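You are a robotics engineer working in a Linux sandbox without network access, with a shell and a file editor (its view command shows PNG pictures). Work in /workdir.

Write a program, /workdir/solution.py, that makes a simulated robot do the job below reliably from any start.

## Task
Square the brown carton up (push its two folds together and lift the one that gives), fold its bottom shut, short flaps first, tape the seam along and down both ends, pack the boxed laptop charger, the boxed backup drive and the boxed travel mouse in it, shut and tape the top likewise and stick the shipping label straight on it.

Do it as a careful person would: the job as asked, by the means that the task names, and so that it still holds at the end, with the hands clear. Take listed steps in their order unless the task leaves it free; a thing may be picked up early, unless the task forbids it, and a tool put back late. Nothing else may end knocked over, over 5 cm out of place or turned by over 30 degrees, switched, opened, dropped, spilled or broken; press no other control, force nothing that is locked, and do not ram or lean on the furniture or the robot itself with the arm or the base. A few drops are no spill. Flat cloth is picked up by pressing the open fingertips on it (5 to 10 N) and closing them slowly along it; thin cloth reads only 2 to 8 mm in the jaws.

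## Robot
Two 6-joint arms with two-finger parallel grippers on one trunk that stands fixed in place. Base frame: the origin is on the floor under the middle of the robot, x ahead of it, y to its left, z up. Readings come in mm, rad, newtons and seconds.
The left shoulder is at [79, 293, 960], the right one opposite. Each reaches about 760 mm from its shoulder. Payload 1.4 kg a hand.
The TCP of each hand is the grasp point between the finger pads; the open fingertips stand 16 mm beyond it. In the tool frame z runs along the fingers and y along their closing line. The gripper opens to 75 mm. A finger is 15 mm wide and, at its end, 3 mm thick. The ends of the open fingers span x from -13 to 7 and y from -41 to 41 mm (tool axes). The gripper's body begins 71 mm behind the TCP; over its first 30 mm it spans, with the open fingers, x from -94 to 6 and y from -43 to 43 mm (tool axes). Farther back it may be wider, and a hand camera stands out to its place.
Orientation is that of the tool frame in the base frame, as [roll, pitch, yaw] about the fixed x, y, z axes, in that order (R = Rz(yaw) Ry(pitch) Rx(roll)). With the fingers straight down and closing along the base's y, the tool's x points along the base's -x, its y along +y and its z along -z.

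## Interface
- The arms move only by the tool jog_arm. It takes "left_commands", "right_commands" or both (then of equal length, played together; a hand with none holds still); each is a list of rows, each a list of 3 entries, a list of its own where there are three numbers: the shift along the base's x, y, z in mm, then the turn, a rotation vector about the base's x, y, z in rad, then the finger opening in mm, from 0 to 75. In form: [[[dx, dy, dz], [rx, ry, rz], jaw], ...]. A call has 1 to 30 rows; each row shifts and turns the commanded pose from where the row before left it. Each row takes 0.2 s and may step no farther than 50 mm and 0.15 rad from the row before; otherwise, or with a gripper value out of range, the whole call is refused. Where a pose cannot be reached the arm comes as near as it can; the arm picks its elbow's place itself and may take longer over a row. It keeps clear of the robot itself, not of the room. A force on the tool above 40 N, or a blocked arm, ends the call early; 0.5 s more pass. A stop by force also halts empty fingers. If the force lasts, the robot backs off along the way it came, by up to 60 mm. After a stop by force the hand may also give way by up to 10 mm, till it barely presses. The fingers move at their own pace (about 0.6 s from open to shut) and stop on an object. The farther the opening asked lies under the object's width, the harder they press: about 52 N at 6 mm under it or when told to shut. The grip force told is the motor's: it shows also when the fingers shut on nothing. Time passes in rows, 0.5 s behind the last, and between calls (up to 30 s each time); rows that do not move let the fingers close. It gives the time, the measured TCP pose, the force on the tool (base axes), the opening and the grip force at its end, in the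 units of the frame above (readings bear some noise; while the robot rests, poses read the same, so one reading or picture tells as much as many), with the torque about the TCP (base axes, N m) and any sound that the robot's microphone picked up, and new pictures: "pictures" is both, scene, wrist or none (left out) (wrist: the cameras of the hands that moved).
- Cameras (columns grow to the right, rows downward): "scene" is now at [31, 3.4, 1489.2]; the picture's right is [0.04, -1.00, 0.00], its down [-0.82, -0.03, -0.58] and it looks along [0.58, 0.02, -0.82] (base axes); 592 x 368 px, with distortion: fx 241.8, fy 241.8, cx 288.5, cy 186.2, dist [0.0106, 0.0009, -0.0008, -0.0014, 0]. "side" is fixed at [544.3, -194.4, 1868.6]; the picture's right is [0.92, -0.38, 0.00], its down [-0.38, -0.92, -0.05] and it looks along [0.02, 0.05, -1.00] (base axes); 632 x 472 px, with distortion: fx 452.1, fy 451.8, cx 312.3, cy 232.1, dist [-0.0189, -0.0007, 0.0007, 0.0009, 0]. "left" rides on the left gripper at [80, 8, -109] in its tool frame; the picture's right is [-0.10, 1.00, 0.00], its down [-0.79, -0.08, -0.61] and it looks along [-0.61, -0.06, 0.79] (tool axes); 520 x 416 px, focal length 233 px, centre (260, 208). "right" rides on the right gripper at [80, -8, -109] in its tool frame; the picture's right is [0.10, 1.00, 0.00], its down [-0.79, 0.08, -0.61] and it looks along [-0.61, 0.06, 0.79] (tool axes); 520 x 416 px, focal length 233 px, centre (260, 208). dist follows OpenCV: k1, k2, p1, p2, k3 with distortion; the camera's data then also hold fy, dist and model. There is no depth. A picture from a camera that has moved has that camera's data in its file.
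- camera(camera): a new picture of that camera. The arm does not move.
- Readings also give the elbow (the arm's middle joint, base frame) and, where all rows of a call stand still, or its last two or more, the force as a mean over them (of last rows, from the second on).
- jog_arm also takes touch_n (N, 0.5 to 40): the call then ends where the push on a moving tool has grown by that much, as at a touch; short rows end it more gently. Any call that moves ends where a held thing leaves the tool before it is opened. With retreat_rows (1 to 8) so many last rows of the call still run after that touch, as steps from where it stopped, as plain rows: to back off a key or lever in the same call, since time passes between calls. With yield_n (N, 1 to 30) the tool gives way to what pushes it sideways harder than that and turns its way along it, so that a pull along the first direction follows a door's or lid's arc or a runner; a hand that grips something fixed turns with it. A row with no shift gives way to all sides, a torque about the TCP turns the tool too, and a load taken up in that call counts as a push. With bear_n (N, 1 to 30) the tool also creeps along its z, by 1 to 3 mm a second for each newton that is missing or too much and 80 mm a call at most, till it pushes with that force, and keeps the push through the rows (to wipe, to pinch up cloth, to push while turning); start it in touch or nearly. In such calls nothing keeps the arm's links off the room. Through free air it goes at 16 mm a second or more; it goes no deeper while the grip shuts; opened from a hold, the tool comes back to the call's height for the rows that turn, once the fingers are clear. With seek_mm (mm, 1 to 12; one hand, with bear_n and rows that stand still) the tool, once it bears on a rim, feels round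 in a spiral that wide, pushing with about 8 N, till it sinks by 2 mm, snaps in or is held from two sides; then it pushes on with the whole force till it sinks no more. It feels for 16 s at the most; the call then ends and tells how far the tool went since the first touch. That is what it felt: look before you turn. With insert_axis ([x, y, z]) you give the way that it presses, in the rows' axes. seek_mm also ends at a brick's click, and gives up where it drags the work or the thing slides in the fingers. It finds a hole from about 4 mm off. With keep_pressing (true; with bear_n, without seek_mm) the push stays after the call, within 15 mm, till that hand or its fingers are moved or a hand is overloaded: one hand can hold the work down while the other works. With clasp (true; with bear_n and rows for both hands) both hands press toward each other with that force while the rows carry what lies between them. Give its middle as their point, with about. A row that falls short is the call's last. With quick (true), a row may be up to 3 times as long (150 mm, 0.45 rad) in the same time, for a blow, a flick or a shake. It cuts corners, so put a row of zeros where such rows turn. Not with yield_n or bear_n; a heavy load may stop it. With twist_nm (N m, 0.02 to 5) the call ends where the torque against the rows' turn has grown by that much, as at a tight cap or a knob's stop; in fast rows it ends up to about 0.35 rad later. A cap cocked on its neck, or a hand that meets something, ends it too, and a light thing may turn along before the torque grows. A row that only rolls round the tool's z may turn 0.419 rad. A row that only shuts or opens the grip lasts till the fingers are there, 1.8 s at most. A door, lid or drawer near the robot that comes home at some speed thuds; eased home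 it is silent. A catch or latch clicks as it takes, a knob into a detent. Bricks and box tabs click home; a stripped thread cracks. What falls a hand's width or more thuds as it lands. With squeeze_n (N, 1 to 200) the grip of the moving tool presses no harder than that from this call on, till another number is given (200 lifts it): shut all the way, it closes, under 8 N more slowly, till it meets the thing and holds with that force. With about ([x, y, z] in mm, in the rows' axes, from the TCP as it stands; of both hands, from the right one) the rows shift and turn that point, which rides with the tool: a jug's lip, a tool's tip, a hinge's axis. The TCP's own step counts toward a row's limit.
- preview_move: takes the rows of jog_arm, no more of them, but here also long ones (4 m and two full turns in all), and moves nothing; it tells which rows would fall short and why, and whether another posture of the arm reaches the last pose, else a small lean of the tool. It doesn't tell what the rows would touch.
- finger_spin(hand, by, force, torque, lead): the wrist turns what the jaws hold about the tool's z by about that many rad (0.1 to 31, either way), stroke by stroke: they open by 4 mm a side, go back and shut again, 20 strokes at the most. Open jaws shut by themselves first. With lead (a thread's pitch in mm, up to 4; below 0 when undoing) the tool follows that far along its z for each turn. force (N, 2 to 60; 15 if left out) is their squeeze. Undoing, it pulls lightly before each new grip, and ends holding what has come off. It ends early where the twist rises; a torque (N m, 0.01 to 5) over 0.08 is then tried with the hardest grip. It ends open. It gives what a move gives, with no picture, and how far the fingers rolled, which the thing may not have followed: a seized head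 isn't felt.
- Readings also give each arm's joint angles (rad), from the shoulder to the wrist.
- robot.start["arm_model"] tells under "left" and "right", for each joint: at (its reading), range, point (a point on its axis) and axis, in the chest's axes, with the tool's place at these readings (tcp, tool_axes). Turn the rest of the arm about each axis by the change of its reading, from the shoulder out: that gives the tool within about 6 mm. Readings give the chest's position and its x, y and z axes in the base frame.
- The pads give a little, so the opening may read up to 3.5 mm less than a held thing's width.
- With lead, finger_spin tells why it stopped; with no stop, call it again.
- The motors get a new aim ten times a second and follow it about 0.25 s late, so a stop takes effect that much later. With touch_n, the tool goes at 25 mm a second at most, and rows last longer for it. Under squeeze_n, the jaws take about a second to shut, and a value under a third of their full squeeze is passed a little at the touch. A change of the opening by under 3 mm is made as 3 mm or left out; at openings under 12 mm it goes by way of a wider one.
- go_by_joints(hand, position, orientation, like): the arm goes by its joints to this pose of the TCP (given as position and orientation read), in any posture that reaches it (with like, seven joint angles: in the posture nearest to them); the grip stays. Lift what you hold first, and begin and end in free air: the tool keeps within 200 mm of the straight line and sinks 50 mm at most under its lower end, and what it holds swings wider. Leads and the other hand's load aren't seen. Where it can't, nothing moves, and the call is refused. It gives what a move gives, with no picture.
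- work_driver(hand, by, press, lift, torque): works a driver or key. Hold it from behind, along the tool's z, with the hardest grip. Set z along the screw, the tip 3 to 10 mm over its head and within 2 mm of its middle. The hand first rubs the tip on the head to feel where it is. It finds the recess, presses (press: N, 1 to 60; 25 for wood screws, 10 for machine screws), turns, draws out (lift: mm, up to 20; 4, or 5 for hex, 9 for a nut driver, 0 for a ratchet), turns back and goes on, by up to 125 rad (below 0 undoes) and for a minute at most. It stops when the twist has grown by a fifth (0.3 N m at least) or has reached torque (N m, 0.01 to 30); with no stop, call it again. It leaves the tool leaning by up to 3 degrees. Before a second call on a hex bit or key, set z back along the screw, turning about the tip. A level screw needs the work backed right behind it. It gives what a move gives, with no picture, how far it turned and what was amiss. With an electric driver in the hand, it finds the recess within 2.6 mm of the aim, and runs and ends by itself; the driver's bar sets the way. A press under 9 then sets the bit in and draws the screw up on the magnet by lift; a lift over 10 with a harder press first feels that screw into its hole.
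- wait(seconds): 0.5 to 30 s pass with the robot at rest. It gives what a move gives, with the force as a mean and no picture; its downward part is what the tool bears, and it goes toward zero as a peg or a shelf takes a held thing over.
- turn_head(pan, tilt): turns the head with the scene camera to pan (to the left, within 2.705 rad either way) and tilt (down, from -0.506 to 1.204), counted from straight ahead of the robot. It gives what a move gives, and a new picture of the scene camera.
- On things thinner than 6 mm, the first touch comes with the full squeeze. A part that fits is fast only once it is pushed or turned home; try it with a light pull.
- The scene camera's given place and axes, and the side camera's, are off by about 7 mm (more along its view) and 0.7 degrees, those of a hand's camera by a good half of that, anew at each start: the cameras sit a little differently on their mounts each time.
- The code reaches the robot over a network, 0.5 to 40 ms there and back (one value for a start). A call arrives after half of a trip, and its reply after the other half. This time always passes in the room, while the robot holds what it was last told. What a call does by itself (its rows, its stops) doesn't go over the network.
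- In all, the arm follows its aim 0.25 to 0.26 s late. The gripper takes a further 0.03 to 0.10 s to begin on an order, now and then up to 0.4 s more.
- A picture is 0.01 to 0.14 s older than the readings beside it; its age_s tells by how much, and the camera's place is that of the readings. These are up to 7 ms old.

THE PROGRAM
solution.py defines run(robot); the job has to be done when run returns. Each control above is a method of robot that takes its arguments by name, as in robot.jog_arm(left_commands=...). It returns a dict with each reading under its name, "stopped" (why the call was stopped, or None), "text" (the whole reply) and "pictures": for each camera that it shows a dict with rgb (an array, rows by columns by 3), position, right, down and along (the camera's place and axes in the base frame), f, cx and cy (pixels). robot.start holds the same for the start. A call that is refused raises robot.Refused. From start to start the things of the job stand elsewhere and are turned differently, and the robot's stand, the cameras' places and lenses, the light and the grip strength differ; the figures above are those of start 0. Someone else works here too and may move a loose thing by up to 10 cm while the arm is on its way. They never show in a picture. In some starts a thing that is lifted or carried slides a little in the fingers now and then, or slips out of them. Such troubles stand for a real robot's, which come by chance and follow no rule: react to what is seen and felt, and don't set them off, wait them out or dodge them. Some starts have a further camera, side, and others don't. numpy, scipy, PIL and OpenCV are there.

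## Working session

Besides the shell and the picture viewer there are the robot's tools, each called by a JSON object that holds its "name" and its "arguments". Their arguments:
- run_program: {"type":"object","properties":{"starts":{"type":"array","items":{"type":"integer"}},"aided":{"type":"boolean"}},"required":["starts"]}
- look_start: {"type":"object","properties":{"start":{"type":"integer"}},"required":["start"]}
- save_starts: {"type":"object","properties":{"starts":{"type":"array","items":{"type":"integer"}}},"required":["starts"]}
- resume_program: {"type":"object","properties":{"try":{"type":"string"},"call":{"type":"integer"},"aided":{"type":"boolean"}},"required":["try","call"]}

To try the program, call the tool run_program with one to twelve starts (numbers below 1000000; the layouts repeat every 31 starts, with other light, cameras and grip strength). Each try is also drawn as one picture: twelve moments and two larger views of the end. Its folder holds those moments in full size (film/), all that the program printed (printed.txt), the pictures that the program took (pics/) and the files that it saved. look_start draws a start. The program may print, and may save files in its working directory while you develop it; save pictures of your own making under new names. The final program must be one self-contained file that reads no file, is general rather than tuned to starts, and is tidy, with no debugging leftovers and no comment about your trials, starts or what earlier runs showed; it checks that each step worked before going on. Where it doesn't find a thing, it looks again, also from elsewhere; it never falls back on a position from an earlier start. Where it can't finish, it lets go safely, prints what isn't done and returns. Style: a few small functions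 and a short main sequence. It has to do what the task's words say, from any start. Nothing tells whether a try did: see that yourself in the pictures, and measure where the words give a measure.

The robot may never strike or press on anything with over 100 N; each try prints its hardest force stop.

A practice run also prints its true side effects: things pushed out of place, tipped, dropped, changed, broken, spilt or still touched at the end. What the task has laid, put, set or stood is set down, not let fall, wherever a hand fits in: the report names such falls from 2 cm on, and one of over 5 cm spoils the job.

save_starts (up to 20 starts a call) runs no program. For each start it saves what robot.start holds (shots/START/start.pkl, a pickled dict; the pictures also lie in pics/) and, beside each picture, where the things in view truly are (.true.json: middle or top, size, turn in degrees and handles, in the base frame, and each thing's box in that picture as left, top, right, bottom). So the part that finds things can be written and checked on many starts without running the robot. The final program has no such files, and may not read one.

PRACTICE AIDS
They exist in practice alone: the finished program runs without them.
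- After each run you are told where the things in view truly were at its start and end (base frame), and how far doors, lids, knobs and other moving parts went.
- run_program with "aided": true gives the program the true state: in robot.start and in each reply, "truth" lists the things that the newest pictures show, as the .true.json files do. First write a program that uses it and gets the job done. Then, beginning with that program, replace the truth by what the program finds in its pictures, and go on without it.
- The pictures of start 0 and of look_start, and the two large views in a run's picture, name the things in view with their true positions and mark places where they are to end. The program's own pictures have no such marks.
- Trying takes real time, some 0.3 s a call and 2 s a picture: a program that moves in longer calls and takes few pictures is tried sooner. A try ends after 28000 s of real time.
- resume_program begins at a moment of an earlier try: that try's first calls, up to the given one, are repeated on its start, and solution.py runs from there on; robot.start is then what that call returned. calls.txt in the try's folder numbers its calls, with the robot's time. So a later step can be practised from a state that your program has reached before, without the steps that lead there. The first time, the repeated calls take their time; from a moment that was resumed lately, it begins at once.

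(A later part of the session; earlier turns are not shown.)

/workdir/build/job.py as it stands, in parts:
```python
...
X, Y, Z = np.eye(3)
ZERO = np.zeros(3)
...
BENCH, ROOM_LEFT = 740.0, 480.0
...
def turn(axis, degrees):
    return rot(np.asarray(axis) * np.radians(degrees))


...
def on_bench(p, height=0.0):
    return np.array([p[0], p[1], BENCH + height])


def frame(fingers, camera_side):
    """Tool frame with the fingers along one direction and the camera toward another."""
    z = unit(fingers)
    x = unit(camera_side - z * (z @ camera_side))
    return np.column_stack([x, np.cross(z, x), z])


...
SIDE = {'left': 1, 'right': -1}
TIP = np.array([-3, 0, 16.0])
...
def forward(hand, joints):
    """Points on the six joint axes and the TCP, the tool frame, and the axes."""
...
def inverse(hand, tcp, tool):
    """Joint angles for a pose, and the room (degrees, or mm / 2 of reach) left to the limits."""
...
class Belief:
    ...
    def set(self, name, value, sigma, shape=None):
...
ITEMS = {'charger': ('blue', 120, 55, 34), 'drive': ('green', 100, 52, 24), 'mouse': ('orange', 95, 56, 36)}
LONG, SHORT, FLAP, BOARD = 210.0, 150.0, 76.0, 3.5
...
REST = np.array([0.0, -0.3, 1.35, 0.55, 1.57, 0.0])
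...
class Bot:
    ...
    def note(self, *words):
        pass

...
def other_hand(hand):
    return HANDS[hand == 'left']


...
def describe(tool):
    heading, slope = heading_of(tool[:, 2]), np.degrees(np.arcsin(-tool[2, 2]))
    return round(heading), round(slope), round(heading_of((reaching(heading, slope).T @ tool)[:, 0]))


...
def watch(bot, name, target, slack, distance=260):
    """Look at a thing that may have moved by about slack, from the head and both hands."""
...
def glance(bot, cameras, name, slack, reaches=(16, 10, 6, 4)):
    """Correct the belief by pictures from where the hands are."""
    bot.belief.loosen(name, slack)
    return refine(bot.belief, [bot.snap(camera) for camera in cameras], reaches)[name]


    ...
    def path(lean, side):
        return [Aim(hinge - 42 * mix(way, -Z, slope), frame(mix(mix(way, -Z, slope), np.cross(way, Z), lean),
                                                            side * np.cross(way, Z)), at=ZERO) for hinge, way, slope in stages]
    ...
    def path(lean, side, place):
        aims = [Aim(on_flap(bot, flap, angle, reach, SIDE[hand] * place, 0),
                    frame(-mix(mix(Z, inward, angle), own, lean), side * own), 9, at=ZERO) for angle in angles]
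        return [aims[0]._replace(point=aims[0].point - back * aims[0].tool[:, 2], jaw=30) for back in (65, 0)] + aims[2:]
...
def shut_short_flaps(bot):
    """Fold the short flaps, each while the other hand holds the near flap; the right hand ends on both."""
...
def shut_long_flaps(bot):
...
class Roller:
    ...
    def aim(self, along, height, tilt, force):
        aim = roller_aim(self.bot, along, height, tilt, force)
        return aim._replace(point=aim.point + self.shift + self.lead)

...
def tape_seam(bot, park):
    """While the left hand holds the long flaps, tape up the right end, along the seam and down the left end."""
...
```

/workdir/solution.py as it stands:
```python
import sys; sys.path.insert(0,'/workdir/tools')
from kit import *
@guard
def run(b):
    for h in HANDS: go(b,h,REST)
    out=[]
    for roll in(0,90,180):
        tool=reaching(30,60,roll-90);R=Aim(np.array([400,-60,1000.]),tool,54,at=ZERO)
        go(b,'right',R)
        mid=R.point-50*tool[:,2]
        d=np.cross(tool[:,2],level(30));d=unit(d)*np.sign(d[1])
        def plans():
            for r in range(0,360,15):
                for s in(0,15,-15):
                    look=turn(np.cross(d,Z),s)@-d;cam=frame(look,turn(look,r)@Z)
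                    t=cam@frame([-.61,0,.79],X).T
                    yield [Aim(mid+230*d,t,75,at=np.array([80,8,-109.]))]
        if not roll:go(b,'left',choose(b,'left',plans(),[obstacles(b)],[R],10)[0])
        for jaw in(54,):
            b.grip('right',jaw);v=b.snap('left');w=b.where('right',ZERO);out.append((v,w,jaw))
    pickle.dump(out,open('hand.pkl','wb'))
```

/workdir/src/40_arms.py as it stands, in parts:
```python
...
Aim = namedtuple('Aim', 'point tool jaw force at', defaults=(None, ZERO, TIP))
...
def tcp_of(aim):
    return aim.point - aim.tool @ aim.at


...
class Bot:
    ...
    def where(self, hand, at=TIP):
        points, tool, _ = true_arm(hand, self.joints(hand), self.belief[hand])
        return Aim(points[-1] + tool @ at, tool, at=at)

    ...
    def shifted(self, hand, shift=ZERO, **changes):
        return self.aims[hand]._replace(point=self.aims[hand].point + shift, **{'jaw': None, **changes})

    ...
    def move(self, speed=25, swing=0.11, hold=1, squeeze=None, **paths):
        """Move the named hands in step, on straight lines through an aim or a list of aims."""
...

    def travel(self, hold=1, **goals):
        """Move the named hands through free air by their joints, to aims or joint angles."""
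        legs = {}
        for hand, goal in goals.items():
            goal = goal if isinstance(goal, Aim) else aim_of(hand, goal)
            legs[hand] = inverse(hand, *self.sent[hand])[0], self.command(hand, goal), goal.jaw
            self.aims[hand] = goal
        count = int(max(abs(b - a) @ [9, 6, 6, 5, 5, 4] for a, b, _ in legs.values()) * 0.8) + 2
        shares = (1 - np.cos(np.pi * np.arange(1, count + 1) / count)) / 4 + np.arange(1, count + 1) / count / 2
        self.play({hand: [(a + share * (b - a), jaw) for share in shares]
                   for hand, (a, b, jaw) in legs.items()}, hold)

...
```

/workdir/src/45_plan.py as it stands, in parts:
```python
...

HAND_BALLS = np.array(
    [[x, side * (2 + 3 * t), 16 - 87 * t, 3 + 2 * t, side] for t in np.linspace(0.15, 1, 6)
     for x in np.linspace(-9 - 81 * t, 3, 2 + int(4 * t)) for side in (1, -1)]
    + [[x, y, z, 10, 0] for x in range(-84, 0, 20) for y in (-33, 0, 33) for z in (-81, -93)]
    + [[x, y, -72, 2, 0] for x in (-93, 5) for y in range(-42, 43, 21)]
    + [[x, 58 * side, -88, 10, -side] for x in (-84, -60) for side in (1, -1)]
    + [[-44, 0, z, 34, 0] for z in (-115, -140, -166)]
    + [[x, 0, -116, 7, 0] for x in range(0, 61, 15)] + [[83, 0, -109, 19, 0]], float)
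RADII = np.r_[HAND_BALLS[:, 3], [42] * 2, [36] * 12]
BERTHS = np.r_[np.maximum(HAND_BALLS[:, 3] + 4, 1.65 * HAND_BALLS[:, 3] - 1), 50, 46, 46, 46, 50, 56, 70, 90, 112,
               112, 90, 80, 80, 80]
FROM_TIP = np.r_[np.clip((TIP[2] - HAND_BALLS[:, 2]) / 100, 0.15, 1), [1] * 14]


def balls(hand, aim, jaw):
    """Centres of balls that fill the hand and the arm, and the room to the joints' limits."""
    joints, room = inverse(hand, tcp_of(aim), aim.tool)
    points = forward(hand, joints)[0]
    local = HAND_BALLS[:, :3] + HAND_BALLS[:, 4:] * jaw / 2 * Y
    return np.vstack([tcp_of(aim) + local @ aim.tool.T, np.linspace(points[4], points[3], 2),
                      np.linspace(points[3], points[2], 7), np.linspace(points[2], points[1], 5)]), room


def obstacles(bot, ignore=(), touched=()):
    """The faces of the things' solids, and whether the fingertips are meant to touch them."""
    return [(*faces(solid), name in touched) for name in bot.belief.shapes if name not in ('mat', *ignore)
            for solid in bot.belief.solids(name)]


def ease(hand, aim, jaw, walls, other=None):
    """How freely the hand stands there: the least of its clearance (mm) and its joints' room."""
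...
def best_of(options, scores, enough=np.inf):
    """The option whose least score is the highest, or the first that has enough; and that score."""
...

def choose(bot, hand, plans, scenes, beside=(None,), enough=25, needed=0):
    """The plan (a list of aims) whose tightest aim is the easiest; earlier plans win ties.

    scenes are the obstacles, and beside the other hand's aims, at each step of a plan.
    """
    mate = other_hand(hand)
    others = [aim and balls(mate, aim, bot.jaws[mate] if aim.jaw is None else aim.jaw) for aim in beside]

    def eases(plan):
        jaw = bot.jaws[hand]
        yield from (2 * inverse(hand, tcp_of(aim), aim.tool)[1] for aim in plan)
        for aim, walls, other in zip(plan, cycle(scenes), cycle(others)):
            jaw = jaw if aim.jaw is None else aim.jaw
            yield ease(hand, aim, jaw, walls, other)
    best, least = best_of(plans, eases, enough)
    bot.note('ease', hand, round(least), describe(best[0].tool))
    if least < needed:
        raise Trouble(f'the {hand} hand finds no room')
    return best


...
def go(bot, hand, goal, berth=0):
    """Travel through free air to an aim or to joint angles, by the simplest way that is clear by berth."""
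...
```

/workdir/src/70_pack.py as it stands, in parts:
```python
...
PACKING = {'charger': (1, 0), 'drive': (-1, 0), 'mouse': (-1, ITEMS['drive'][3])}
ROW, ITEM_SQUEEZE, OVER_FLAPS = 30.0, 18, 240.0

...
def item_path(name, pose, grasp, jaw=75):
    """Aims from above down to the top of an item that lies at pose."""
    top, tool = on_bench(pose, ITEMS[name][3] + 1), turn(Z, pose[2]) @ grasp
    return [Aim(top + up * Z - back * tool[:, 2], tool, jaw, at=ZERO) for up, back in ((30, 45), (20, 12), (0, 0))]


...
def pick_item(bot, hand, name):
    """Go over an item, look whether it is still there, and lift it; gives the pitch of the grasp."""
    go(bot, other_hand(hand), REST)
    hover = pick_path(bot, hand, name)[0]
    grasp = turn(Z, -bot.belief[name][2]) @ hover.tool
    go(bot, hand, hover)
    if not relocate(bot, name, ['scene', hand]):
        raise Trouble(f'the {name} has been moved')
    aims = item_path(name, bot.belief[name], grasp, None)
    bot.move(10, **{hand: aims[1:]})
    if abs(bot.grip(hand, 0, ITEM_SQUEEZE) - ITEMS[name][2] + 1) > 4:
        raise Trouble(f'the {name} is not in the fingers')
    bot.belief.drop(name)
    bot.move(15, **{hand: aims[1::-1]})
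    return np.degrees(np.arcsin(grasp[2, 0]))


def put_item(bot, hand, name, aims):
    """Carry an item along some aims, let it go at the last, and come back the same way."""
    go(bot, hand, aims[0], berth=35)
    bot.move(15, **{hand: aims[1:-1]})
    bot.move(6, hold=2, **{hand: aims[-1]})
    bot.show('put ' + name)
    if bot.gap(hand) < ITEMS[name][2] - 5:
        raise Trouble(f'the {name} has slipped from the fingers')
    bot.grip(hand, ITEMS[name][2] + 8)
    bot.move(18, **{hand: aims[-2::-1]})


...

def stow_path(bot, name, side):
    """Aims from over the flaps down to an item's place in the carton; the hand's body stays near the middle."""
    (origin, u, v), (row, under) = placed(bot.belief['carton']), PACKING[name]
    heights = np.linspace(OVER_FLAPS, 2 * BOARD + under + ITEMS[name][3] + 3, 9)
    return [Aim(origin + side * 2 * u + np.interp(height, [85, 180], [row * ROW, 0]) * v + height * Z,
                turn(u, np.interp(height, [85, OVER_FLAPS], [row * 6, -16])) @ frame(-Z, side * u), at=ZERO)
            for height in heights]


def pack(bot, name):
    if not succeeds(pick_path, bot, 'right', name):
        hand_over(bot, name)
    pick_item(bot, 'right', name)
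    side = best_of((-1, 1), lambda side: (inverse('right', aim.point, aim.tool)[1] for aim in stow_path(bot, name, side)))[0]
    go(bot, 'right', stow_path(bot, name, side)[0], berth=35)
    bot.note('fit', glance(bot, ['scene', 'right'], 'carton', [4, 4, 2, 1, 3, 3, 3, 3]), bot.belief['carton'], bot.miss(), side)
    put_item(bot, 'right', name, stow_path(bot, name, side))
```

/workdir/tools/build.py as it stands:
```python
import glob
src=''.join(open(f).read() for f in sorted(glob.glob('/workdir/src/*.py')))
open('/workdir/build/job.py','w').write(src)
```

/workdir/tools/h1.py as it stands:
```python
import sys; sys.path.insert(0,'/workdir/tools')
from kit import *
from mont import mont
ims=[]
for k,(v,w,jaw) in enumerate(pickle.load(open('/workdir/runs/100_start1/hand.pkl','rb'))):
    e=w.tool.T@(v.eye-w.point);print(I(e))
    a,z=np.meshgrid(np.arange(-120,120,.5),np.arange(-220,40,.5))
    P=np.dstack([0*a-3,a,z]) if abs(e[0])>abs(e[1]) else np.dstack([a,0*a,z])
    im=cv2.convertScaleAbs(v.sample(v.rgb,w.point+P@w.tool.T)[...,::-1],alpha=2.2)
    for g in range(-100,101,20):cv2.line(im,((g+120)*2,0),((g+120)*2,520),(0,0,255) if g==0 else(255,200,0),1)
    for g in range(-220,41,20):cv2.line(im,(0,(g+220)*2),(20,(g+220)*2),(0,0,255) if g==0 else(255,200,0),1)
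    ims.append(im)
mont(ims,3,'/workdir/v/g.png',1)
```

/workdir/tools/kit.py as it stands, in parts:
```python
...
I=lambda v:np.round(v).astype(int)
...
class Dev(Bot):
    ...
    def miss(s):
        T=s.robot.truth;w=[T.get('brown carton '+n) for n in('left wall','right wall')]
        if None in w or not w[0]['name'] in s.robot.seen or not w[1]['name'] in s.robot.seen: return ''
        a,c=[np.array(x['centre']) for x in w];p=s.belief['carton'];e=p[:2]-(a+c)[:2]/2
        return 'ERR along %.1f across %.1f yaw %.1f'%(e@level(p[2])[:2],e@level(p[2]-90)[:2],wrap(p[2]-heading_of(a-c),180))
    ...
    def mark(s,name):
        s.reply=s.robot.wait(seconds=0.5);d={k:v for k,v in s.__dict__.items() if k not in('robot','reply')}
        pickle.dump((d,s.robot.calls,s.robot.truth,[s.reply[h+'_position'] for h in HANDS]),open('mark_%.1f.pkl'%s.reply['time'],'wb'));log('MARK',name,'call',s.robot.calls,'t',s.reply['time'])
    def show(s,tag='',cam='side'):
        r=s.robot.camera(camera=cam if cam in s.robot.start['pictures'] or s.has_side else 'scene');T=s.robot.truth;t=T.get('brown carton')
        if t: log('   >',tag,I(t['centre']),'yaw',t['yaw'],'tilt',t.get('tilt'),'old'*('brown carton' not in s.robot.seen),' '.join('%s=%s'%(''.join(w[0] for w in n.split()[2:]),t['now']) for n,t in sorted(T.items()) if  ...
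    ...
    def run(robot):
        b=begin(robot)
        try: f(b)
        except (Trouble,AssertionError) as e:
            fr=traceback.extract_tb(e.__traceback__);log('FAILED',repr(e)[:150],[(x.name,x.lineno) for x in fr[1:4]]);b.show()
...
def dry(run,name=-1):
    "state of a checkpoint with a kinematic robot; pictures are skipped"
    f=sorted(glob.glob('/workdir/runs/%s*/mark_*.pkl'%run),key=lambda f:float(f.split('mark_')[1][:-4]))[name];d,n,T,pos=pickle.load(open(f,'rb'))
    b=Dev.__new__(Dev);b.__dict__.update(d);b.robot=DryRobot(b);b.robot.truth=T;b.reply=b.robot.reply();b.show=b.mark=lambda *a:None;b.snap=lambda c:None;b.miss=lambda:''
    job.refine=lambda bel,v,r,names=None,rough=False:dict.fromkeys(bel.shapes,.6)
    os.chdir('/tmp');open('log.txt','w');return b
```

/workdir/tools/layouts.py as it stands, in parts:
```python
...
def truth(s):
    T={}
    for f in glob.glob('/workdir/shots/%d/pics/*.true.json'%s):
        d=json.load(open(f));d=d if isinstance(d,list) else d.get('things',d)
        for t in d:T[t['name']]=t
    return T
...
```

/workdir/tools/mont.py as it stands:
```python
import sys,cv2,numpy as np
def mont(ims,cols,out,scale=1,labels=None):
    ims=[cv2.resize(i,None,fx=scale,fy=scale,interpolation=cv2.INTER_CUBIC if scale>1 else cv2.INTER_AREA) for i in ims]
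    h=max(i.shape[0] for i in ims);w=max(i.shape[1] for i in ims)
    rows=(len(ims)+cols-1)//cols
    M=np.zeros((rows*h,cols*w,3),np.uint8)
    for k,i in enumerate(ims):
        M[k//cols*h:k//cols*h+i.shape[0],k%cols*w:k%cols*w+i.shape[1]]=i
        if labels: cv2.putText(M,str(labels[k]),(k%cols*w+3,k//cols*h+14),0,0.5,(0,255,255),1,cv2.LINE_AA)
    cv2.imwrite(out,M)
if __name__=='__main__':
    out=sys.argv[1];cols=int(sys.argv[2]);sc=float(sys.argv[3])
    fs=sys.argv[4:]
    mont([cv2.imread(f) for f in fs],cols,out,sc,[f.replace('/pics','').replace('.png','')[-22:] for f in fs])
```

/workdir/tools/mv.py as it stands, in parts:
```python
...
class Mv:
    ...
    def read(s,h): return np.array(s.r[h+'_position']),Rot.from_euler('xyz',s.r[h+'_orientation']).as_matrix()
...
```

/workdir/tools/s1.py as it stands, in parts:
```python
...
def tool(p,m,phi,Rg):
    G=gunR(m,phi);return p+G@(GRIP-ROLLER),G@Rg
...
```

View /workdir/v/g.png

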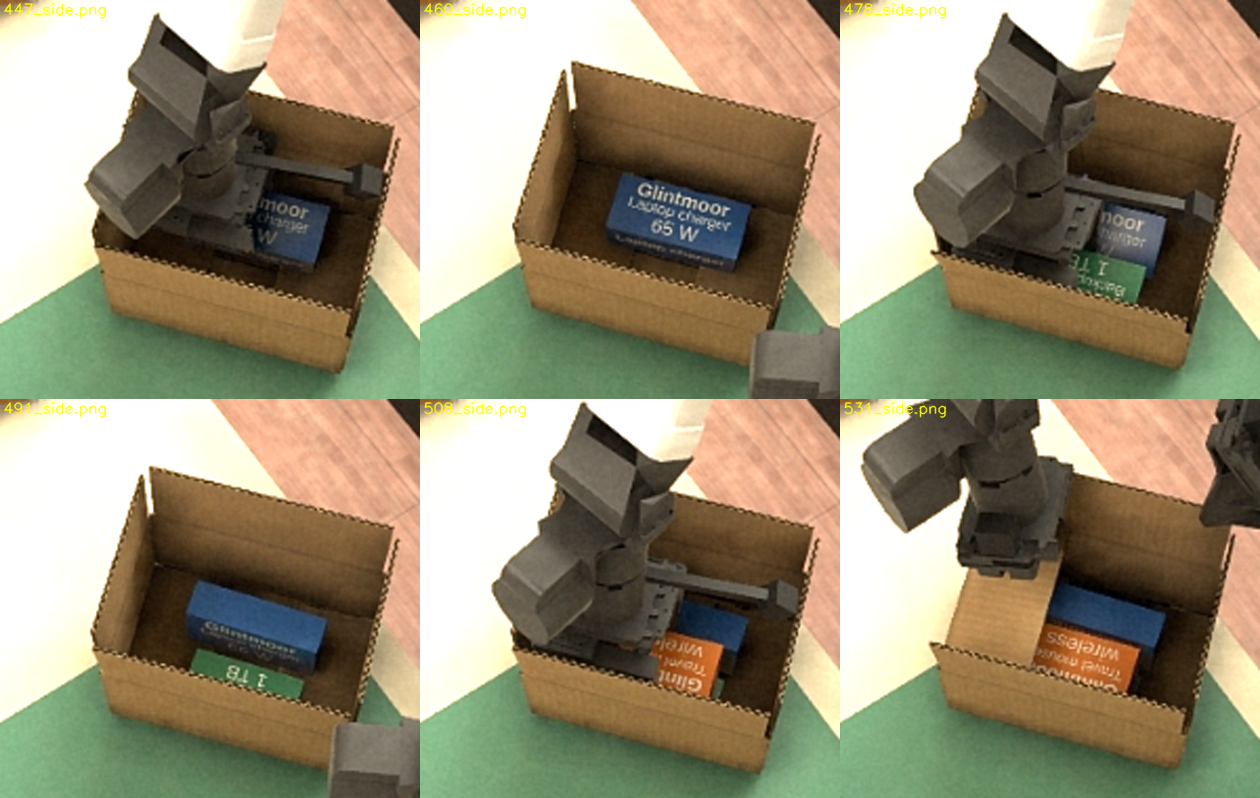

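```bash
cd /workdir && sed -i 's/mid+230\*d/mid+260*d/; s/\[R\],10)/[R],10,-3)/; s/\[400,-60,1000.\]/[400,-60,1010.]/; s/for s in(0,15,-15)/for s in(0,10,-10,20,-20)/' solution.py && sed -i 's/100_start1/101_start1/' tools/h1.py && python3 - <<'EOF'
import sys; sys.path.insert(0,'/workdir/tools')
from kit import *
b=dry('097');b.note=print
sys.path.insert(0,'/workdir')
src=open('/workdir/solution.py').read().replace('@guard','')
exec(src);run(b)
EOF
```

```text
ease left 10 (-96, 7, -114)
```

{"name": "resume_program", "arguments": {"try": "097_start1", "call": 366, "aided": true}}

```text
start 1: the program ran to its end; ended at 695 s after 13 calls; force stops 0; side effects: none; picture: runs/101_start1/film.png
truly, at the start (base frame, mm): brown carton middle [450.0, -115.0, 742.0], turned -90.0 degrees; boxed laptop charger middle [350.0, 186.0, 757.0], turned 62.0 degrees; brown carton inside top [410.0, -115.0, 818.0], turned -90.0 degrees; boxed backup drive middle [489.0, 132.0, 752.0], turned -122.0 degrees; boxed travel mouse middle [402.0, 323.0, 758.0], turned 32.0 degrees; shipping label middle [614.0, 120.0, 815.0], turned -90.0 degrees; brown carton left bottom flap middle [370.0, -85.0, 748.0], turned to 0.0 degrees (shut 90.0, open 0.0); brown carton front bottom flap middle [366.0, -115.0, 742.0], turned to 0.0 degrees (shut 90.0, open 0.0); brown carton left wall middle [450.0, -85.0, 748.0], turned to 2.0 degrees (shut 90.0, open 0.0); brown carton back bottom flap middle [366.0, -265.0, 751.0], turned to 0.0 degrees (shut 90.0, open 0.0); brown carton back wall middle [450.0, -265.0, 751.0], turned to 178.0 degrees (shut 90.0, open 0.0); brown carton left top flap middle [530.0, -85.0, 748.0], turned to 0.0 degrees (shut 90.0, open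 0.0); brown carton front top flap middle [534.0, -115.0, 742.0], turned to 0.0 degrees (shut 90.0, open 0.0); brown carton back top flap middle [534.0, -265.0, 751.0], turned to 0.0 degrees (shut 90.0, open 0.0); label feeder middle [640.0, 120.0, 777.0], turned -90.0 degrees
truly, at the end (base frame, mm): brown carton middle [471.0, -130.0, 787.0], turned -50.0 degrees; boxed laptop charger middle [350.0, 186.0, 757.0], turned 62.0 degrees; brown carton inside top [412.0, -179.0, 748.0], turned -50.0 degrees; boxed backup drive middle [489.0, 132.0, 752.0], turned -122.0 degrees; boxed travel mouse middle [402.0, 323.0, 758.0], turned 32.0 degrees; shipping label middle [614.0, 120.0, 815.0], turned -90.0 degrees; brown carton left top flap middle [345.0, -99.0, 867.0], turned to -0.0 degrees (shut 90.0, open 0.0); brown carton front top flap middle [474.0, -127.0, 871.0], turned to -5.3 degrees (shut 90.0, open 0.0); brown carton back top flap middle [357.0, -231.0, 871.0], turned to 1.0 degrees (shut 90.0, open 0.0); brown carton left wall middle [345.0, -99.0, 787.0], turned to 88.1 degrees (shut 90.0, open 0.0); brown carton right top flap middle [483.0, -262.0, 867.0], turned to 0.2 degrees (shut 90.0, open 0.0); brown carton left bottom flap middle [371.0, -127.0, 745.0], turned to 89.8 degrees (shut 90.0, open 0.0); brown carton back wall middle [357.0, -232.0, 787.0], turned to 91.9 degrees (shut 90.0, open 0.0); brown carton front bottom flap middle [442.0, -154.0, 742.0], turned to 90.1 degrees (shut 90.0, open 0.0); brown carton back bottom flap middle [386.0, -207.0, 742.0], turned to 90.1 degrees (shut 90.0, open 0.0); brown carton right wall middle [482.0, -263.0, 787.0], turned to 88.1 degrees (shut 90.0, open 0.0)
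truly, parts that move: brown carton left bottom flap turns from 90 (shut) to 0 (open) degrees: 0 at the start, 0 to 89.8 on the way, 89.8 at the end; brown carton front bottom flap turns from 90 (shut) to 0 (open) degrees: 0 at the start, 0 to 90.1 on the way, 90.1 at the end; brown carton left wall turns from 90 (shut) to 0 (open) degrees: 2 at the start, 2 to 88.1 on the way, 88.1 at the end; brown carton back bottom flap turns from 90 (shut) to 0 (open) degrees: 0 at the start, 0 to 90.1 on the way, 90.1 at the end; brown carton back wall turns from 90 (shut) to 0 (open) degrees: 178 at the start, 91.9 to 178 on the way, 91.9 at the end; brown carton left top flap turns from 90 (shut) to 0 (open) degrees: 0 at the start, 0 to 0 on the way, -0 at the end; brown carton front top flap turns from 90 (shut) to 0 (open) degrees: 0 at the start, -5.3 to 0 on the way, -5.3 at the end; brown carton back top flap turns from 90 (shut) to 0 (open) degrees: 0 at the start, 0 to 1 on the way, 1 at the end
```

```bash
cd /workdir && python3 tools/h1.py
```

```text
[-273   -6  -51]
[-10 273 -55]
[274  12 -57]
```

View /workdir/v/g.png

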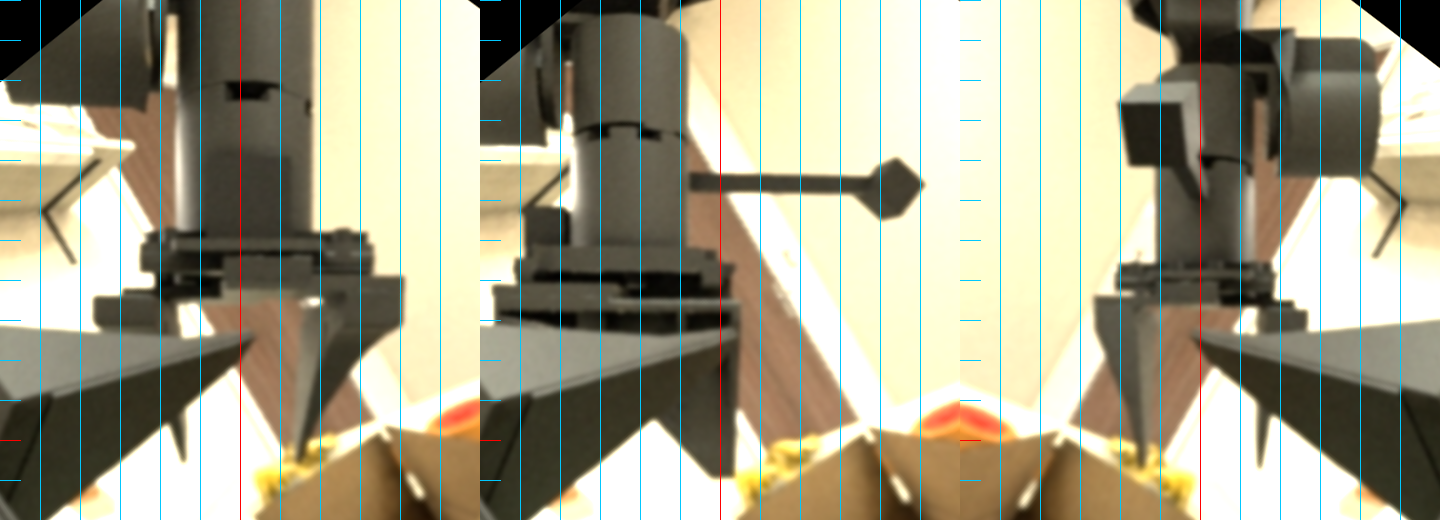

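```bash
cd /workdir && python3 - <<'EOF'
p='src/45_plan.py';s=open(p).read()
old=s[s.index("HAND_BALLS = "):s.index("def obstacles")]
new='''HAND_BALLS = np.array(
    [[x, side * y, 16 - 87 * t, 3 + 2 * t, side] for t in np.linspace(0.15, 1, 6) for side in (1, -1)
     for x in np.linspace(-9 - 81 * t, 3, 2 + int(4 * t)) for y in {2 + 3 * t, min(27 * t, 20)}]
    + [[x, y, z, 10, 0] for x in range(-84, 0, 20) for y in (-33, 0, 33) for z in (-81, -93)]
    + [[x, y, -72, 2, 0] for x in (-93, 5) for y in range(-42, 43, 21)]
    + [[x, 58 * side, -88, 10, -side] for x in (-84, -60) for side in (1, -1)]
    + [[-44, 0, z, 31, 0] for z in (-115, -140, -166)]
    + [[x, 0, -126, 6, 0] for x in range(0, 61, 15)] + [[86, 0, -124, 17, 0]], float)
RADII = np.r_[HAND_BALLS[:, 3], [28] * 2, [38, 42], [36] * 12]
BERTHS = np.r_[np.maximum(HAND_BALLS[:, 3] + 4, 1.65 * HAND_BALLS[:, 3] - 1), 36, 36, 50, 46, 46, 46, 50, 56, 70, 90, 112,
               112, 90, 80, 80, 80]
FROM_TIP = np.r_[np.clip((TIP[2] - HAND_BALLS[:, 2]) / 100, 0.15, 1), [1] * 16]


def balls(hand, aim, jaw):
    """Centres of balls that fill the hand and the arm, and the room to the joints' limits."""
    joints, room = inverse(hand, tcp_of(aim), aim.tool)
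    points, _, axes = forward(hand, joints)
    local = HAND_BALLS[:, :3] + HAND_BALLS[:, 4:] * jaw / 2 * Y
    motor = points[4] + 0.19 * (points[3] - points[4]) + np.outer([52, 76], SIDE[hand] * axes[4])
    return np.vstack([tcp_of(aim) + local @ aim.tool.T, motor, np.linspace(points[4], points[3], 2),
                      np.linspace(points[3], points[2], 7), np.linspace(points[2], points[1], 5)]), room


'''
s=s.replace(old,new);open(p,'w').write(s)
p='src/40_arms.py';s=open(p).read()
s=s.replace('''    def travel(self''','''    def arrive(self, hand, aim, speed=10):
        """Move to an aim, and lead the command on by what the joints' friction has left; gives that lead."""
        self.move(speed, **{hand: aim})
        lead = np.clip(0.8 * (aim.point - self.where(hand, aim.at).point), -8, 8)
        if np.linalg.norm(lead) > 2:
            self.move(**{hand: self.shifted(hand, lead)})
        return lead

    def travel(self''')
open(p,'w').write(s)
p='src/70_pack.py';s=open(p).read()
s=s.replace("ROW, ITEM_SQUEEZE, OVER_FLAPS = 30.0, 18, 240.0","ROW, ITEM_SQUEEZE, OVER_FLAPS = 28.0, 18, 240.0")
s=s.replace("ITEMS[name][3] + 1), turn","ITEMS[name][3] + 3), turn")
s=s.replace("""    bot.move(10, **{hand: aims[1:]})
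    if abs""","""    bot.move(10, hold=0, **{hand: aims[1]})
    bot.arrive(hand, aims[2])
    if abs""")
s=s.replace("""    bot.move(15, **{hand: aims[1:-1]})
    bot.move(6, hold=2, **{hand: aims[-1]})
""","""    bot.move(15, hold=0, **{hand: aims[:-2]})
    lead = bot.arrive(hand, aims[-2])
    bot.move(6, hold=2, **{hand: aims[-1]._replace(point=aims[-1].point + lead)})
""")
s=s.replace("ITEMS[name][2] + 8)","ITEMS[name][2] + 5)")
old=s[s.index("    heights = np.linspace(OVER"):s.index("def pack(")]
new='''    heights = [*np.linspace(OVER_FLAPS, 85 + under / 2, 7), 2 * BOARD + under + ITEMS[name][3] + 11]
    return [Aim(origin + np.interp(height, [105, 180], [row * ROW, 0]) * v + height * Z,
                turn(u, np.interp(height, [105, OVER_FLAPS], [row * 15, -16])) @ frame(-Z, side * u), at=ZERO)
            for height in heights]


'''
s=s.replace(old,new);open(p,'w').write(s)
EOF
python3 tools/build.py; cat tools/g1.py; cat > tools/g3.py <<'EOF'
import sys; sys.path.insert(0,'/workdir/tools')
from kit import *
b=dry('097');b.note=print;b.edge=(X,280.);job.relocate=lambda *a:True
for x in(415,440,465):
  b.belief.mean[b.belief.slots['carton']]=x,-165,130,0,0,0,0,0
  for name in PACKING:
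    for side in(1,-1):
        print(x,name,side,[round(ease('right',a,ITEMS[name][2]+5,[(n,o,False) for n,o,_ in obstacles(b,ITEMS)])) for a in stow_path(b,name,side)])
EOF
python3 tools/g3.py
```

```text
import sys; sys.path.insert(0,'/workdir/tools')
from kit import *
import kit
from multiprocessing import Pool
def ev(a):
    psi,x,y=a;out=[]
    for rm in(167,94.5):
        b=dry('035');kit.log=lambda *a:None;E=[];b.note=lambda *w:E.append(w[2:] if len(sys.argv)>1 else w[2]) if w[0]=='ease' else None
        b.belief.set('carton',[x,y,psi,-16*(rm>100),0,0,0,-5],[1]*8,partial(box_shape,rm));b.travel(left=REST,right=REST)
        try: shut_short_flaps(b);shut_long_flaps(b)
        except Trouble as e: pass
        out.append(E)
    return a,out
if __name__=='__main__':
    with Pool(2) as p:
        for r in p.imap(ev,[(psi,x,y) for psi in(120,130) for x in(430,470) for y in(-130,-170,-210)]):print(*r,flush=True)
415 charger 1 [54, 39, 32, 22, 13, 8, 7, 2]
415 charger -1 [28, 29, 30, 22, 13, 8, 7, 2]
415 drive 1 [54, 41, 28, 22, 21, 10, 9, 2]
415 drive -1 [28, 28, 28, 22, 21, 10, 9, 2]
415 mouse 1 [54, 39, 30, 21, 20, 10, 7, 7]
415 mouse -1 [28, 28, 28, 21, 20, 10, 7, 7]
440 charger 1 [50, 39, 32, 22, 13, 8, 7, 2]
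440 charger -1 [25, 25, 26, 22, 13, 8, 7, 2]
440 drive 1 [50, 41, 28, 22, 21, 10, 9, 2]
440 drive -1 [25, 25, 25, 22, 21, 10, 9, 2]
440 mouse 1 [50, 39, 30, 21, 20, 10, 7, 7]
440 mouse -1 [25, 25, 25, 21, 20, 10, 7, 7]
465 charger 1 [45, 39, 32, 22, 13, 8, 7, 2]
465 charger -1 [22, 22, 23, 22, 13, 8, 7, 2]
465 drive 1 [45, 41, 28, 22, 21, 10, 9, 2]
465 drive -1 [22, 22, 22, 22, 21, 10, 9, 2]
465 mouse 1 [45, 39, 30, 21, 20, 10, 7, 7]
465 mouse -1 [22, 22, 22, 21, 20, 10, 7, 7]
```

```bash
cd /workdir && python3 - <<'EOF'
p='src/70_pack.py';s=open(p).read()
s=s.replace("def stow_path(bot, name, side):","def stow_path(bot, name):").replace("origin + np.interp(height","origin - 4 * u + np.interp(height").replace("frame(-Z, side * u), at","frame(-Z, u), at")
s=s[:s.index("    side = best_of((-1")]+'''    go(bot, 'right', stow_path(bot, name)[0], berth=35)
    bot.note('fit', glance(bot, ['scene', 'right'], 'carton', [4, 4, 2, 1, 3, 3, 3, 3]), bot.belief['carton'], bot.miss())
    put_item(bot, 'right', name, stow_path(bot, name))
'''
open(p,'w').write(s)
EOF
sed -i 's/for psi in(120,130) for x in(430,470) for y in(-130,-170,-210)/for psi in(130,) for x in(410,440,470) for y in(-135,-165,-190)/' tools/g1.py; sed -i 's/if least < needed:/if least < needed - 40 * hasattr(bot, "lax"):/' src/45_plan.py; sed -i 's/b=dry(.035.);/b=dry("035");b.lax=1;/' tools/g1.py; python3 tools/build.py; time python3 tools/g1.py
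```

```text
(130, 410, -135) [[14, -3, 14, 20, 12, 0, 15, 20, -2, 20], [14, 10, 14, 20, 12, -3, 15, 20, -4, 20]]
(130, 410, -165) [[14, 2, 14, 20, 12, 0, 15, 20, -2, 20], [14, 6, 14, 20, 12, 0, 15, 20, -4, 2]]
(130, 410, -190) [[14, 0, 14, 20, 12, 0, 15, 20, -2, 20], [14, 2, 14, 20, 12, 0, 15, 20, -4, 2]]
(130, 440, -135) [[14, 6, 14, 20, 12, 0, 15, 20, -2, 20], [14, 8, 14, 20, 12, 0, 15, 20, -4, 20]]
(130, 440, -165) [[14, 2, 14, 20, 12, 0, 15, 20, -2, 20], [14, 6, 14, 20, 12, 0, 15, 20, -4, 20]]
(130, 440, -190) [[14, 0, 14, 20, 12, 0, 15, 20, -2, 20], [14, 1, 14, 20, 12, 0, 15, 20, -2, 20]]
(130, 470, -135) [[14, 2, 14, 20, 12, 0, 15, 20, -2, 20], [14, 6, 14, 20, 12, 0, 15, 20, -2, 20]]
(130, 470, -165) [[14, 2, 14, 20, 12, 0, 15, 20, -2, 20], [14, 3, 14, 20, 12, 0, 15, 20, -2, 20]]
(130, 470, -190) [[14, 0, 14, 20, 12, 0, 15, 20, -2, 18], [14, 0, 14, 20, 12, 0, 15, 20, -2, 20]]
real	0m26.807s
user	0m48.838s
sys	0m0.104s
```

```bash
cd /workdir && cat >> tools/kit.py <<'EOF'
def why(hand,aim,jaw,walls,other=None):
    c,room=job.balls(hand,aim,jaw);R=job.RADII;o=[(2*room,'room%s'%I(np.degrees(inverse(hand,tcp_of(aim),aim.tool)[0])))]
    nm=lambda i:str(I(job.HAND_BALLS[i,:3])) if i<len(job.HAND_BALLS) else 'arm%d'%(i-len(job.HAND_BALLS))
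    for k,(n,off,t) in enumerate(walls+[(Z[None],BENCH,True)]):
        g=(c@n.T-off).max(1)-R;g=(g+2)/job.FROM_TIP if t else g;o.append((g.min(),'%s~w%d%s'%(nm(g.argmin()),k-len(walls),'t'*int(t))))
    if other is not None:
        G=cdist(c,other[0])-job.BERTHS-job.BERTHS[:,None];i,j=np.unravel_index(G.argmin(),G.shape);o.append((G.min(),nm(i)+'~other'+nm(j)))
    return min(o)
def explain(limit=8):
    "make choose print what binds"
    old=job.choose
    def choose(bot,hand,plans,scenes,beside=(None,),enough=25,needed=0):
        p=old(bot,hand,plans,scenes,beside,enough,-99);mate=other_hand(hand);jaw=bot.jaws[hand];r=[]
        for k,(a,w,o) in enumerate(zip(p,cycle(scenes),cycle(beside))):
            jaw=jaw if a.jaw is None else a.jaw;e=why(hand,a,jaw,w,o and job.balls(mate,o,bot.jaws[mate] if o.jaw is None else o.jaw))
            if e[0]<limit:r.append('%d:%.0f %s'%(k,*e))
        print('  ',traceback.extract_stack()[-2].name,hand,describe(p[-1].tool),r);return p
    job.choose=choose
EOF
cat > tools/g5.py <<'EOF'
import sys; sys.path.insert(0,'/workdir/tools')
from kit import *
explain()
for rm in(167,94.5):
    b=dry('035');b.belief.set('carton',[440,-165,130,-16*(rm>100),0,0,0,-5],[1]*8,partial(box_shape,rm));b.travel(left=REST,right=REST)
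    shut_short_flaps(b);shut_long_flaps(b)
EOF
python3 tools/g5.py
```

```text
   pinch_flap left (-41, 49, 12) []
   flap_path right (70, 77, 15) ['2:6 [  3   9 -12]~w-3', '3:7 [  3   9 -12]~w-3', '4:4 [  3  13 -27]~w-3', '5:3 [  3  18 -41]~w-3', '6:2 [  3  20 -71]~w-3']
   pinch_flap right (-35, 64, -164) []
   flap_path left (-50, 40, -90) []
   flap_path right (40, 70, 0) []
   pinch_flap left (-30, 4, 79) ['5:8 [-76 -20 -56]~w-2', '6:0 [  3  -9 -12]~w-6t']
   flap_path left (-40, 40, 0) []
   flap_path right (80, 60, 0) []
   pinch_flap left (-56, 8, -40) ['6:-2 [-16   9 -12]~w-1']
   flap_path left (-50, 50, 0) []
   pinch_flap left (-41, 49, 12) []
   flap_path right (80, 77, 30) ['4:6 [  3  13 -27]~w-3', '5:6 [  3  18 -41]~w-3', '6:6 [  3  20 -71]~w-3']
   pinch_flap right (-35, 64, 16) []
   flap_path left (-50, 40, -90) []
   flap_path right (40, 70, 0) []
   pinch_flap left (-30, 4, 79) ['5:8 [-76 -20 -56]~w-2', '6:0 [  3  -9 -12]~w-6t']
   flap_path left (-40, 40, 0) []
   flap_path right (80, 60, 0) []
   pinch_flap left (-56, 8, -40) ['6:-4 room[ 43  55 127 -90  73  78]']
   flap_path left (-50, 50, 0) []
```

```bash
cd /workdir && sed -i 's/if least < needed - 40 \* hasattr(bot, "lax"):/if least < needed:/; s/enough=25, needed=0/enough=25, needed=-8/' src/45_plan.py && tools/sol <<'EOF'
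b.edge=(X,280.)
for name in PACKING:
    pack(b,name)
b.note(watch(b,'carton',on_bench(b.belief['carton'],90),[8,8,4,1,4,4,4,4])[1],b.belief['carton'],b.miss());b.mark('packed')
b.note([(n[6:12],I(t['centre']),t['yaw'],t.get('tilt')) for n,t in b.robot.truth.items() if 'boxed' in n])
shut_short_flaps(b);shut_long_flaps(b);b.mark('top shut')
tape_seam(b,[425,-590,32]);b.show('taped');b.mark('top taped')
EOF
```

```text
(no output)
```

{"name": "resume_program", "arguments": {"try": "097_start1", "call": 366, "aided": true}}

```text
start 1: the program ran to its end; ended at 993 s after 185 calls; force stops 1, the hardest at 44 N; side effects: carton front top is still touched; carton back top is still touched; picture: runs/102_start1/film.png
truly, at the start (base frame, mm): brown carton middle [450.0, -115.0, 742.0], turned -90.0 degrees; boxed laptop charger middle [350.0, 186.0, 757.0], turned 62.0 degrees; brown carton inside top [410.0, -115.0, 818.0], turned -90.0 degrees; boxed backup drive middle [489.0, 132.0, 752.0], turned -122.0 degrees; boxed travel mouse middle [402.0, 323.0, 758.0], turned 32.0 degrees; shipping label middle [614.0, 120.0, 815.0], turned -90.0 degrees; brown carton left bottom flap middle [370.0, -85.0, 748.0], turned to 0.0 degrees (shut 90.0, open 0.0); brown carton front bottom flap middle [366.0, -115.0, 742.0], turned to 0.0 degrees (shut 90.0, open 0.0); brown carton left wall middle [450.0, -85.0, 748.0], turned to 2.0 degrees (shut 90.0, open 0.0); brown carton back bottom flap middle [366.0, -265.0, 751.0], turned to 0.0 degrees (shut 90.0, open 0.0); brown carton back wall middle [450.0, -265.0, 751.0], turned to 178.0 degrees (shut 90.0, open 0.0); brown carton left top flap middle [530.0, -85.0, 748.0], turned to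 0.0 degrees (shut 90.0, open 0.0); brown carton front top flap middle [534.0, -115.0, 742.0], turned to 0.0 degrees (shut 90.0, open 0.0); brown carton back top flap middle [534.0, -265.0, 751.0], turned to 0.0 degrees (shut 90.0, open 0.0); label feeder middle [640.0, 120.0, 777.0], turned -90.0 degrees
truly, at the end (base frame, mm): brown carton middle [490.0, -173.0, 847.0], turned -54.0 degrees; boxed laptop charger middle [420.0, -250.0, 798.0], turned 127.0 degrees; brown carton inside top [447.0, -222.0, 790.0], turned -54.0 degrees; boxed travel mouse middle [459.0, -205.0, 838.0], turned -56.0 degrees; shipping label middle [614.0, 120.0, 815.0], turned -90.0 degrees; brown carton front top flap middle [444.0, -189.0, 905.0], turned to 49.2 degrees (shut 90.0, open 0.0); brown carton left top flap middle [381.0, -167.0, 851.0], turned to 88.5 degrees (shut 90.0, open 0.0); brown carton right top flap middle [457.0, -276.0, 885.0], turned to 85.2 degrees (shut 90.0, open 0.0); brown carton left wall middle [373.0, -139.0, 802.0], turned to 88.0 degrees (shut 90.0, open 0.0); brown carton right wall middle [495.0, -307.0, 853.0], turned to 88.0 degrees (shut 90.0, open 0.0); brown carton left bottom flap middle [411.0, -169.0, 772.0], turned to 89.7 degrees (shut 90.0, open 0.0); brown carton back top flap middle [348.0, -271.0, 886.0], turned to -1.9 degrees (shut 90.0, open 0.0); brown carton right bottom flap middle [487.0, -279.0, 804.0], turned to 89.7 degrees (shut 90.0, open 0.0); brown carton back wall middle [379.0, -272.0, 808.0], turned to 92.0 degrees (shut 90.0, open 0.0); brown carton back bottom flap middle [423.0, -250.0, 775.0], turned to 90.0 degrees (shut 90.0, open 0.0); carton leaflet middle [840.0, -190.0, 873.0], turned -90.0 degrees
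truly, parts that move: brown carton left bottom flap turns from 90 (shut) to 0 (open) degrees: 0 at the start, 0 to 89.8 on the way, 89.7 at the end; brown carton front bottom flap turns from 90 (shut) to 0 (open) degrees: 0 at the start, 0 to 90.1 on the way, 90 at the end; brown carton left wall turns from 90 (shut) to 0 (open) degrees: 2 at the start, 2 to 88.1 on the way, 88 at the end; brown carton back bottom flap turns from 90 (shut) to 0 (open) degrees: 0 at the start, 0 to 90.1 on the way, 90 at the end; brown carton back wall turns from 90 (shut) to 0 (open) degrees: 178 at the start, 91.9 to 178 on the way, 92 at the end; brown carton left top flap turns from 90 (shut) to 0 (open) degrees: 0 at the start, 0 to 91.3 on the way, 88.5 at the end; brown carton front top flap turns from 90 (shut) to 0 (open) degrees: 0 at the start, -5.3 to 49.2 on the way, 49.2 at the end; brown carton back top flap turns from 90 (shut) to 0 (open) degrees: 0 at the start, -8.8 to 1.2 on the way, -1.9 at the end
```

```bash
cd /workdir && grep -v "^go:" runs/102_start1/log.txt | grep -v "pick_item\|# way\|relocate\|# ease\|withdraw\|pinch_fla.*g2\|put_item.* l \[\|arrive.* l \[\| miss " | cut -c1-140 | head -110
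```

```text
   # spot (360, 80, 120) 18
   > put charger [ 471 -130  787] yaw -50.0 tilt 90  bbf=90.1 fbf=90.1 ftf=-5.3 lbf=89.8 lw=88.1 rbf=89.8 
arrive:650 703 r [358  76 779] e [-3 -3  2] [0 0 1] F [0 0 0] g74 
arrive:653 704 r [361  80 776] e [-3 -3  0] [0 0 1] F [-1 -2  0] g74 
   # fit 0.4880382775119617 [ 414.3 -183.   130.4    2.5   -2.7    1.8    2.    -4.4] ERR along -2.1 across -0.7 yaw 0.6
put_item:1503 721 r [ 398 -203  851] e [0 0 0] [ 1 -1  1] F [-1  0 -3] g54 
arrive:650 722 r [ 393 -206  825] e [-2 -1  0] [1 0 0] F [ 0 -1 -1] g54 
arrive:653 723 r [ 395 -205  824] e [-2 -2 -1] [1 0 0] F [-2 -1 -2] g54 
put_item:1505 725 r [ 397 -205  793] e [ 0 -2  1] [1 0 0] F [ 0  0 -1] g54 
   > put charger [ 471 -130  787] yaw -50.0 tilt 90  bbf=90.1 fbf=90.1 ftf=-5.3 lbf=89.8 lw=88.1 rbf=89.8 
put_item:1509 726 r [ 397 -205  793] e [ 0 -2  1] [1 0 0] F [-1  0  0] g60 
put_item:1510 730 r [ 415 -190  977] e [-2 -4 -3] [-1  1  0] F [1 1 0] g60 
   # spot (360, 60, 180) 18
   > put drive [ 472 -129  787] yaw -50.0 tilt 90  bbf=90.1 fbf=90.1 ftf=-5.3 lbf=89.8 lw=88.1 rbf=89.8 
arrive:650 780 r [356  59 769] e [-4 -3  2] [0 0 1] F [-1  0  2] g75 
arrive:653 781 r [360  63 766] e [-3 -1  1] [0 0 1] F [-3 -2  0] g75 
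   # fit 0.4962962962962963 [ 415.8 -182.6  130.3    2.8   -1.3    2.7    2.2   -4.3] ERR along -3.2 across -1.0 yaw 0.6
put_item:1503 798 r [ 430 -171  851] e [-8 -2  0] [0 1 1] F [-1 -1  0] g51 
arrive:650 799 r [ 434 -170  826] e [-5 -3  1] [0 0 1] F [-1  0 -1] g51 
arrive:653 800 r [ 438 -167  824] e [-6 -2  0] [0 0 1] F [-1  0 -1] g51 
put_item:1505 802 r [ 439 -166  782] e [-5 -1  1] [0 0 1] F [0 0 0] g51 
   > put drive [ 472 -129  787] yaw -50.0 tilt 90  bbf=90.1 fbf=90.1 ftf=-5.3 lbf=89.8 lw=88.1 rbf=89.8 
put_item:1509 804 r [ 439 -166  782] e [-5  0  0] [0 0 1] F [0 0 0] g57 
put_item:1510 808 r [ 417 -189  976] e [-1 -3 -4] [0 0 0] F [ 1  1 -1] g57 
   # spot (360, 80, 120) 18
   > put mouse [ 471 -129  787] yaw -50.0 tilt 90  bbf=90.1 fbf=90.1 ftf=-5.3 lbf=89.8 lw=88.1 rbf=89.8 
arrive:650 853 r [357  76 779] e [-4 -3  0] [0 0 0] F [-1 -1  0] g75 
arrive:653 854 r [363  81 779] e [-2 -2  0] [0 0 0] F [-2 -3  0] g75 
   # fit 0.5169902912621359 [ 415.  -183.3  130.2    2.8   -1.     2.8    2.1   -3.7] ERR along -3.5 across -1.0 yaw 0.3
put_item:1503 870 r [ 426 -174  860] e [-8 -2  0] [0 1 1] F [0 0 0] g55 
arrive:650 872 r [ 433 -171  838] e [-6 -2  1] [0 0 1] F [0 0 0] g55 
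arrive:653 873 r [ 437 -170  836] e [-7 -3  0] [0 0 0] F [-1 -1 -1] g55 
put_item:1505 874 r [ 439 -169  818] e [-5 -3  1] [0 0 0] F [0 0 0] g55 
   > put mouse [ 471 -129  787] yaw -50.0 tilt 90  bbf=90.1 fbf=90.1 ftf=-5.3 lbf=89.8 lw=88.1 rbf=89.8 
put_item:1509 876 r [ 439 -169  817] e [-5 -3  0] [0 0 0] F [0 0 0] g61 
put_item:1510 880 r [ 416 -191  975] e [-1 -4 -5] [0 0 0] F [0 0 0] g61 
watch:911 894 l [ 388  -43 1053] e [0 2 4] [ 0 -1  1] F [0 0 0] g75 
watch:911 894 r [ 312 -283 1047] e [ 0 -4 -2] [0 0 0] F [0 0 0] g75 
   # 0.6825396825396826 [ 414.  -182.3  130.1    2.     0.2    0.9    1.7   -6.2] ERR along -2.1 across -1.1 yaw 0.2
MARK packed call 491 t 895.1
   # [('laptop', array([ 391, -207,  764]), 131.0, 0), ('backup', array([ 441, -161,  759]), -50.0, 0), ('travel', array([ 441, -161,  789])
   # fit 0.4 [ 414.4 -182.3  129.7    3.1   -0.1    1.9    1.6   -4.3] ERR along -2.4 across -0.8 yaw -0.1
pinch_fla:1155 905 l [ 301 -164  903] e [-4  4  4] [1 0 1] F [-1  2  0] g30 
shut_shor:1223 910 l [ 294 -173  904] e [-3  2  5] [ 1 -1  0] F [ 0 -2  7] g2 
shut_shor:1230 919 r [ 405 -262  833] e [-10   0   1] [1 2 0] F [0 2 6] g0 
   > right [ 471 -132  787] yaw -51.0 tilt 90  bbf=90.0 btf=-8.8 ftf=-5.3 lbf=89.7 lw=88.1 rtf=87.1 
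shut_shor:1232 921 r [ 443 -305  901] e [-4 -5 -1] [-1  0  0] F [-1  1  0] g0 
   > free [ 471 -132  787] yaw -51.0 tilt 90  bbf=90.0 ftf=-5.3 lbf=89.7 lw=88.0 rbf=89.7 rtf=42.7 
   # fit 0.5 [ 412.9 -184.1  130.3    1.4    0.3   49.2   -1.3   -4.4] ERR along -0.4 across -1.1 yaw 1.1
pinch_fla:1155 937 r [ 404 -304  893] e [-5 -3  0] [0 0 0] F [1 0 1] g30 
shut_shor:1237 941 r [ 402 -306  891] e [-3 -1 -1] [0 0 0] F [ 1 -1 14] g2 
   # fit 0.38 [ 413.8 -185.5  129.8    2.    -0.9   43.3   -9.6   -4.1] ERR along -1.9 across 0.0 yaw 0.7
press_fla:1206 951 l [ 350 -164  846] e [ 1 -3 13] [-2  0  0] F [-1 -2  5] g0 
   > left [ 470 -134  787] yaw -51.0 tilt 90  btf=-7.4 fbf=90.0 ftf=-5.3 ltf=74.3 lw=88.0 rbf=89.7 rtf=42.7 
   # fit 0.5 [ 413.3 -185.3  129.3    2.    74.2   41.6   -2.    -4.7] ERR along -1.5 across -0.2 yaw 0.1
press_fla:1206 963 r [ 406 -242  830] e [-7 -5  0] [0 1 1] F [ 0 -2  4] g75 
   > right [ 470 -133  787] yaw -51.0 tilt 90  btf=-1.7 ftf=-5.3 lbf=89.7 ltf=90.4 lw=88.0 rbf=89.7 rtf=90.3 
   > covered [ 470 -133  787] yaw -51.0 tilt 90  btf=-1.7 ftf=-5.3 lbf=89.7 ltf=90.6 lw=88.0 rbf=89.7 rtf=90.5 
   # fit 0.43 [ 414.1 -186.1  129.6    1.5   83.    92.3   -1.7   -6.3] ERR along -2.7 across -0.1 yaw 0.5
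pinch_fla:1155 973 l [431 -79 895] e [-3  3  3] [1 0 0] F [-1  1  1] g30 
shut_long:1253 978 l [ 398 -107  883] e [-4  2  4] [-1  1  1] F [-3  1  6] g2 
shut_long:1256 986 l [ 382 -144  901] e [ -5 -23  54] [-21  -2  -3] F [-9  2 23] g3 
   # fit 0.11 [ 425.2 -204.2  124.7    2.    68.5   84.3  -10.    76. ] ERR along 17.2 across 1.2 yaw -2.8
  TROUBLE stopped in row 7 (right hand): the force on the tool passed its limit at 44 N (the readings are from [] [array([ 486, -212,  902])
FAILED Trouble('stopped in row 7 (right hand): the force on the tool passed its limit at 44 N (the readings are from after the stop); the co
   >  [ 490 -173  847] yaw -54.0 tilt 105  bbf=90.0 btf=-1.9 ftf=49.2 lbf=89.7 ltf=88.5 lw=88.0 rbf=89.7 rtf=85.2 
```

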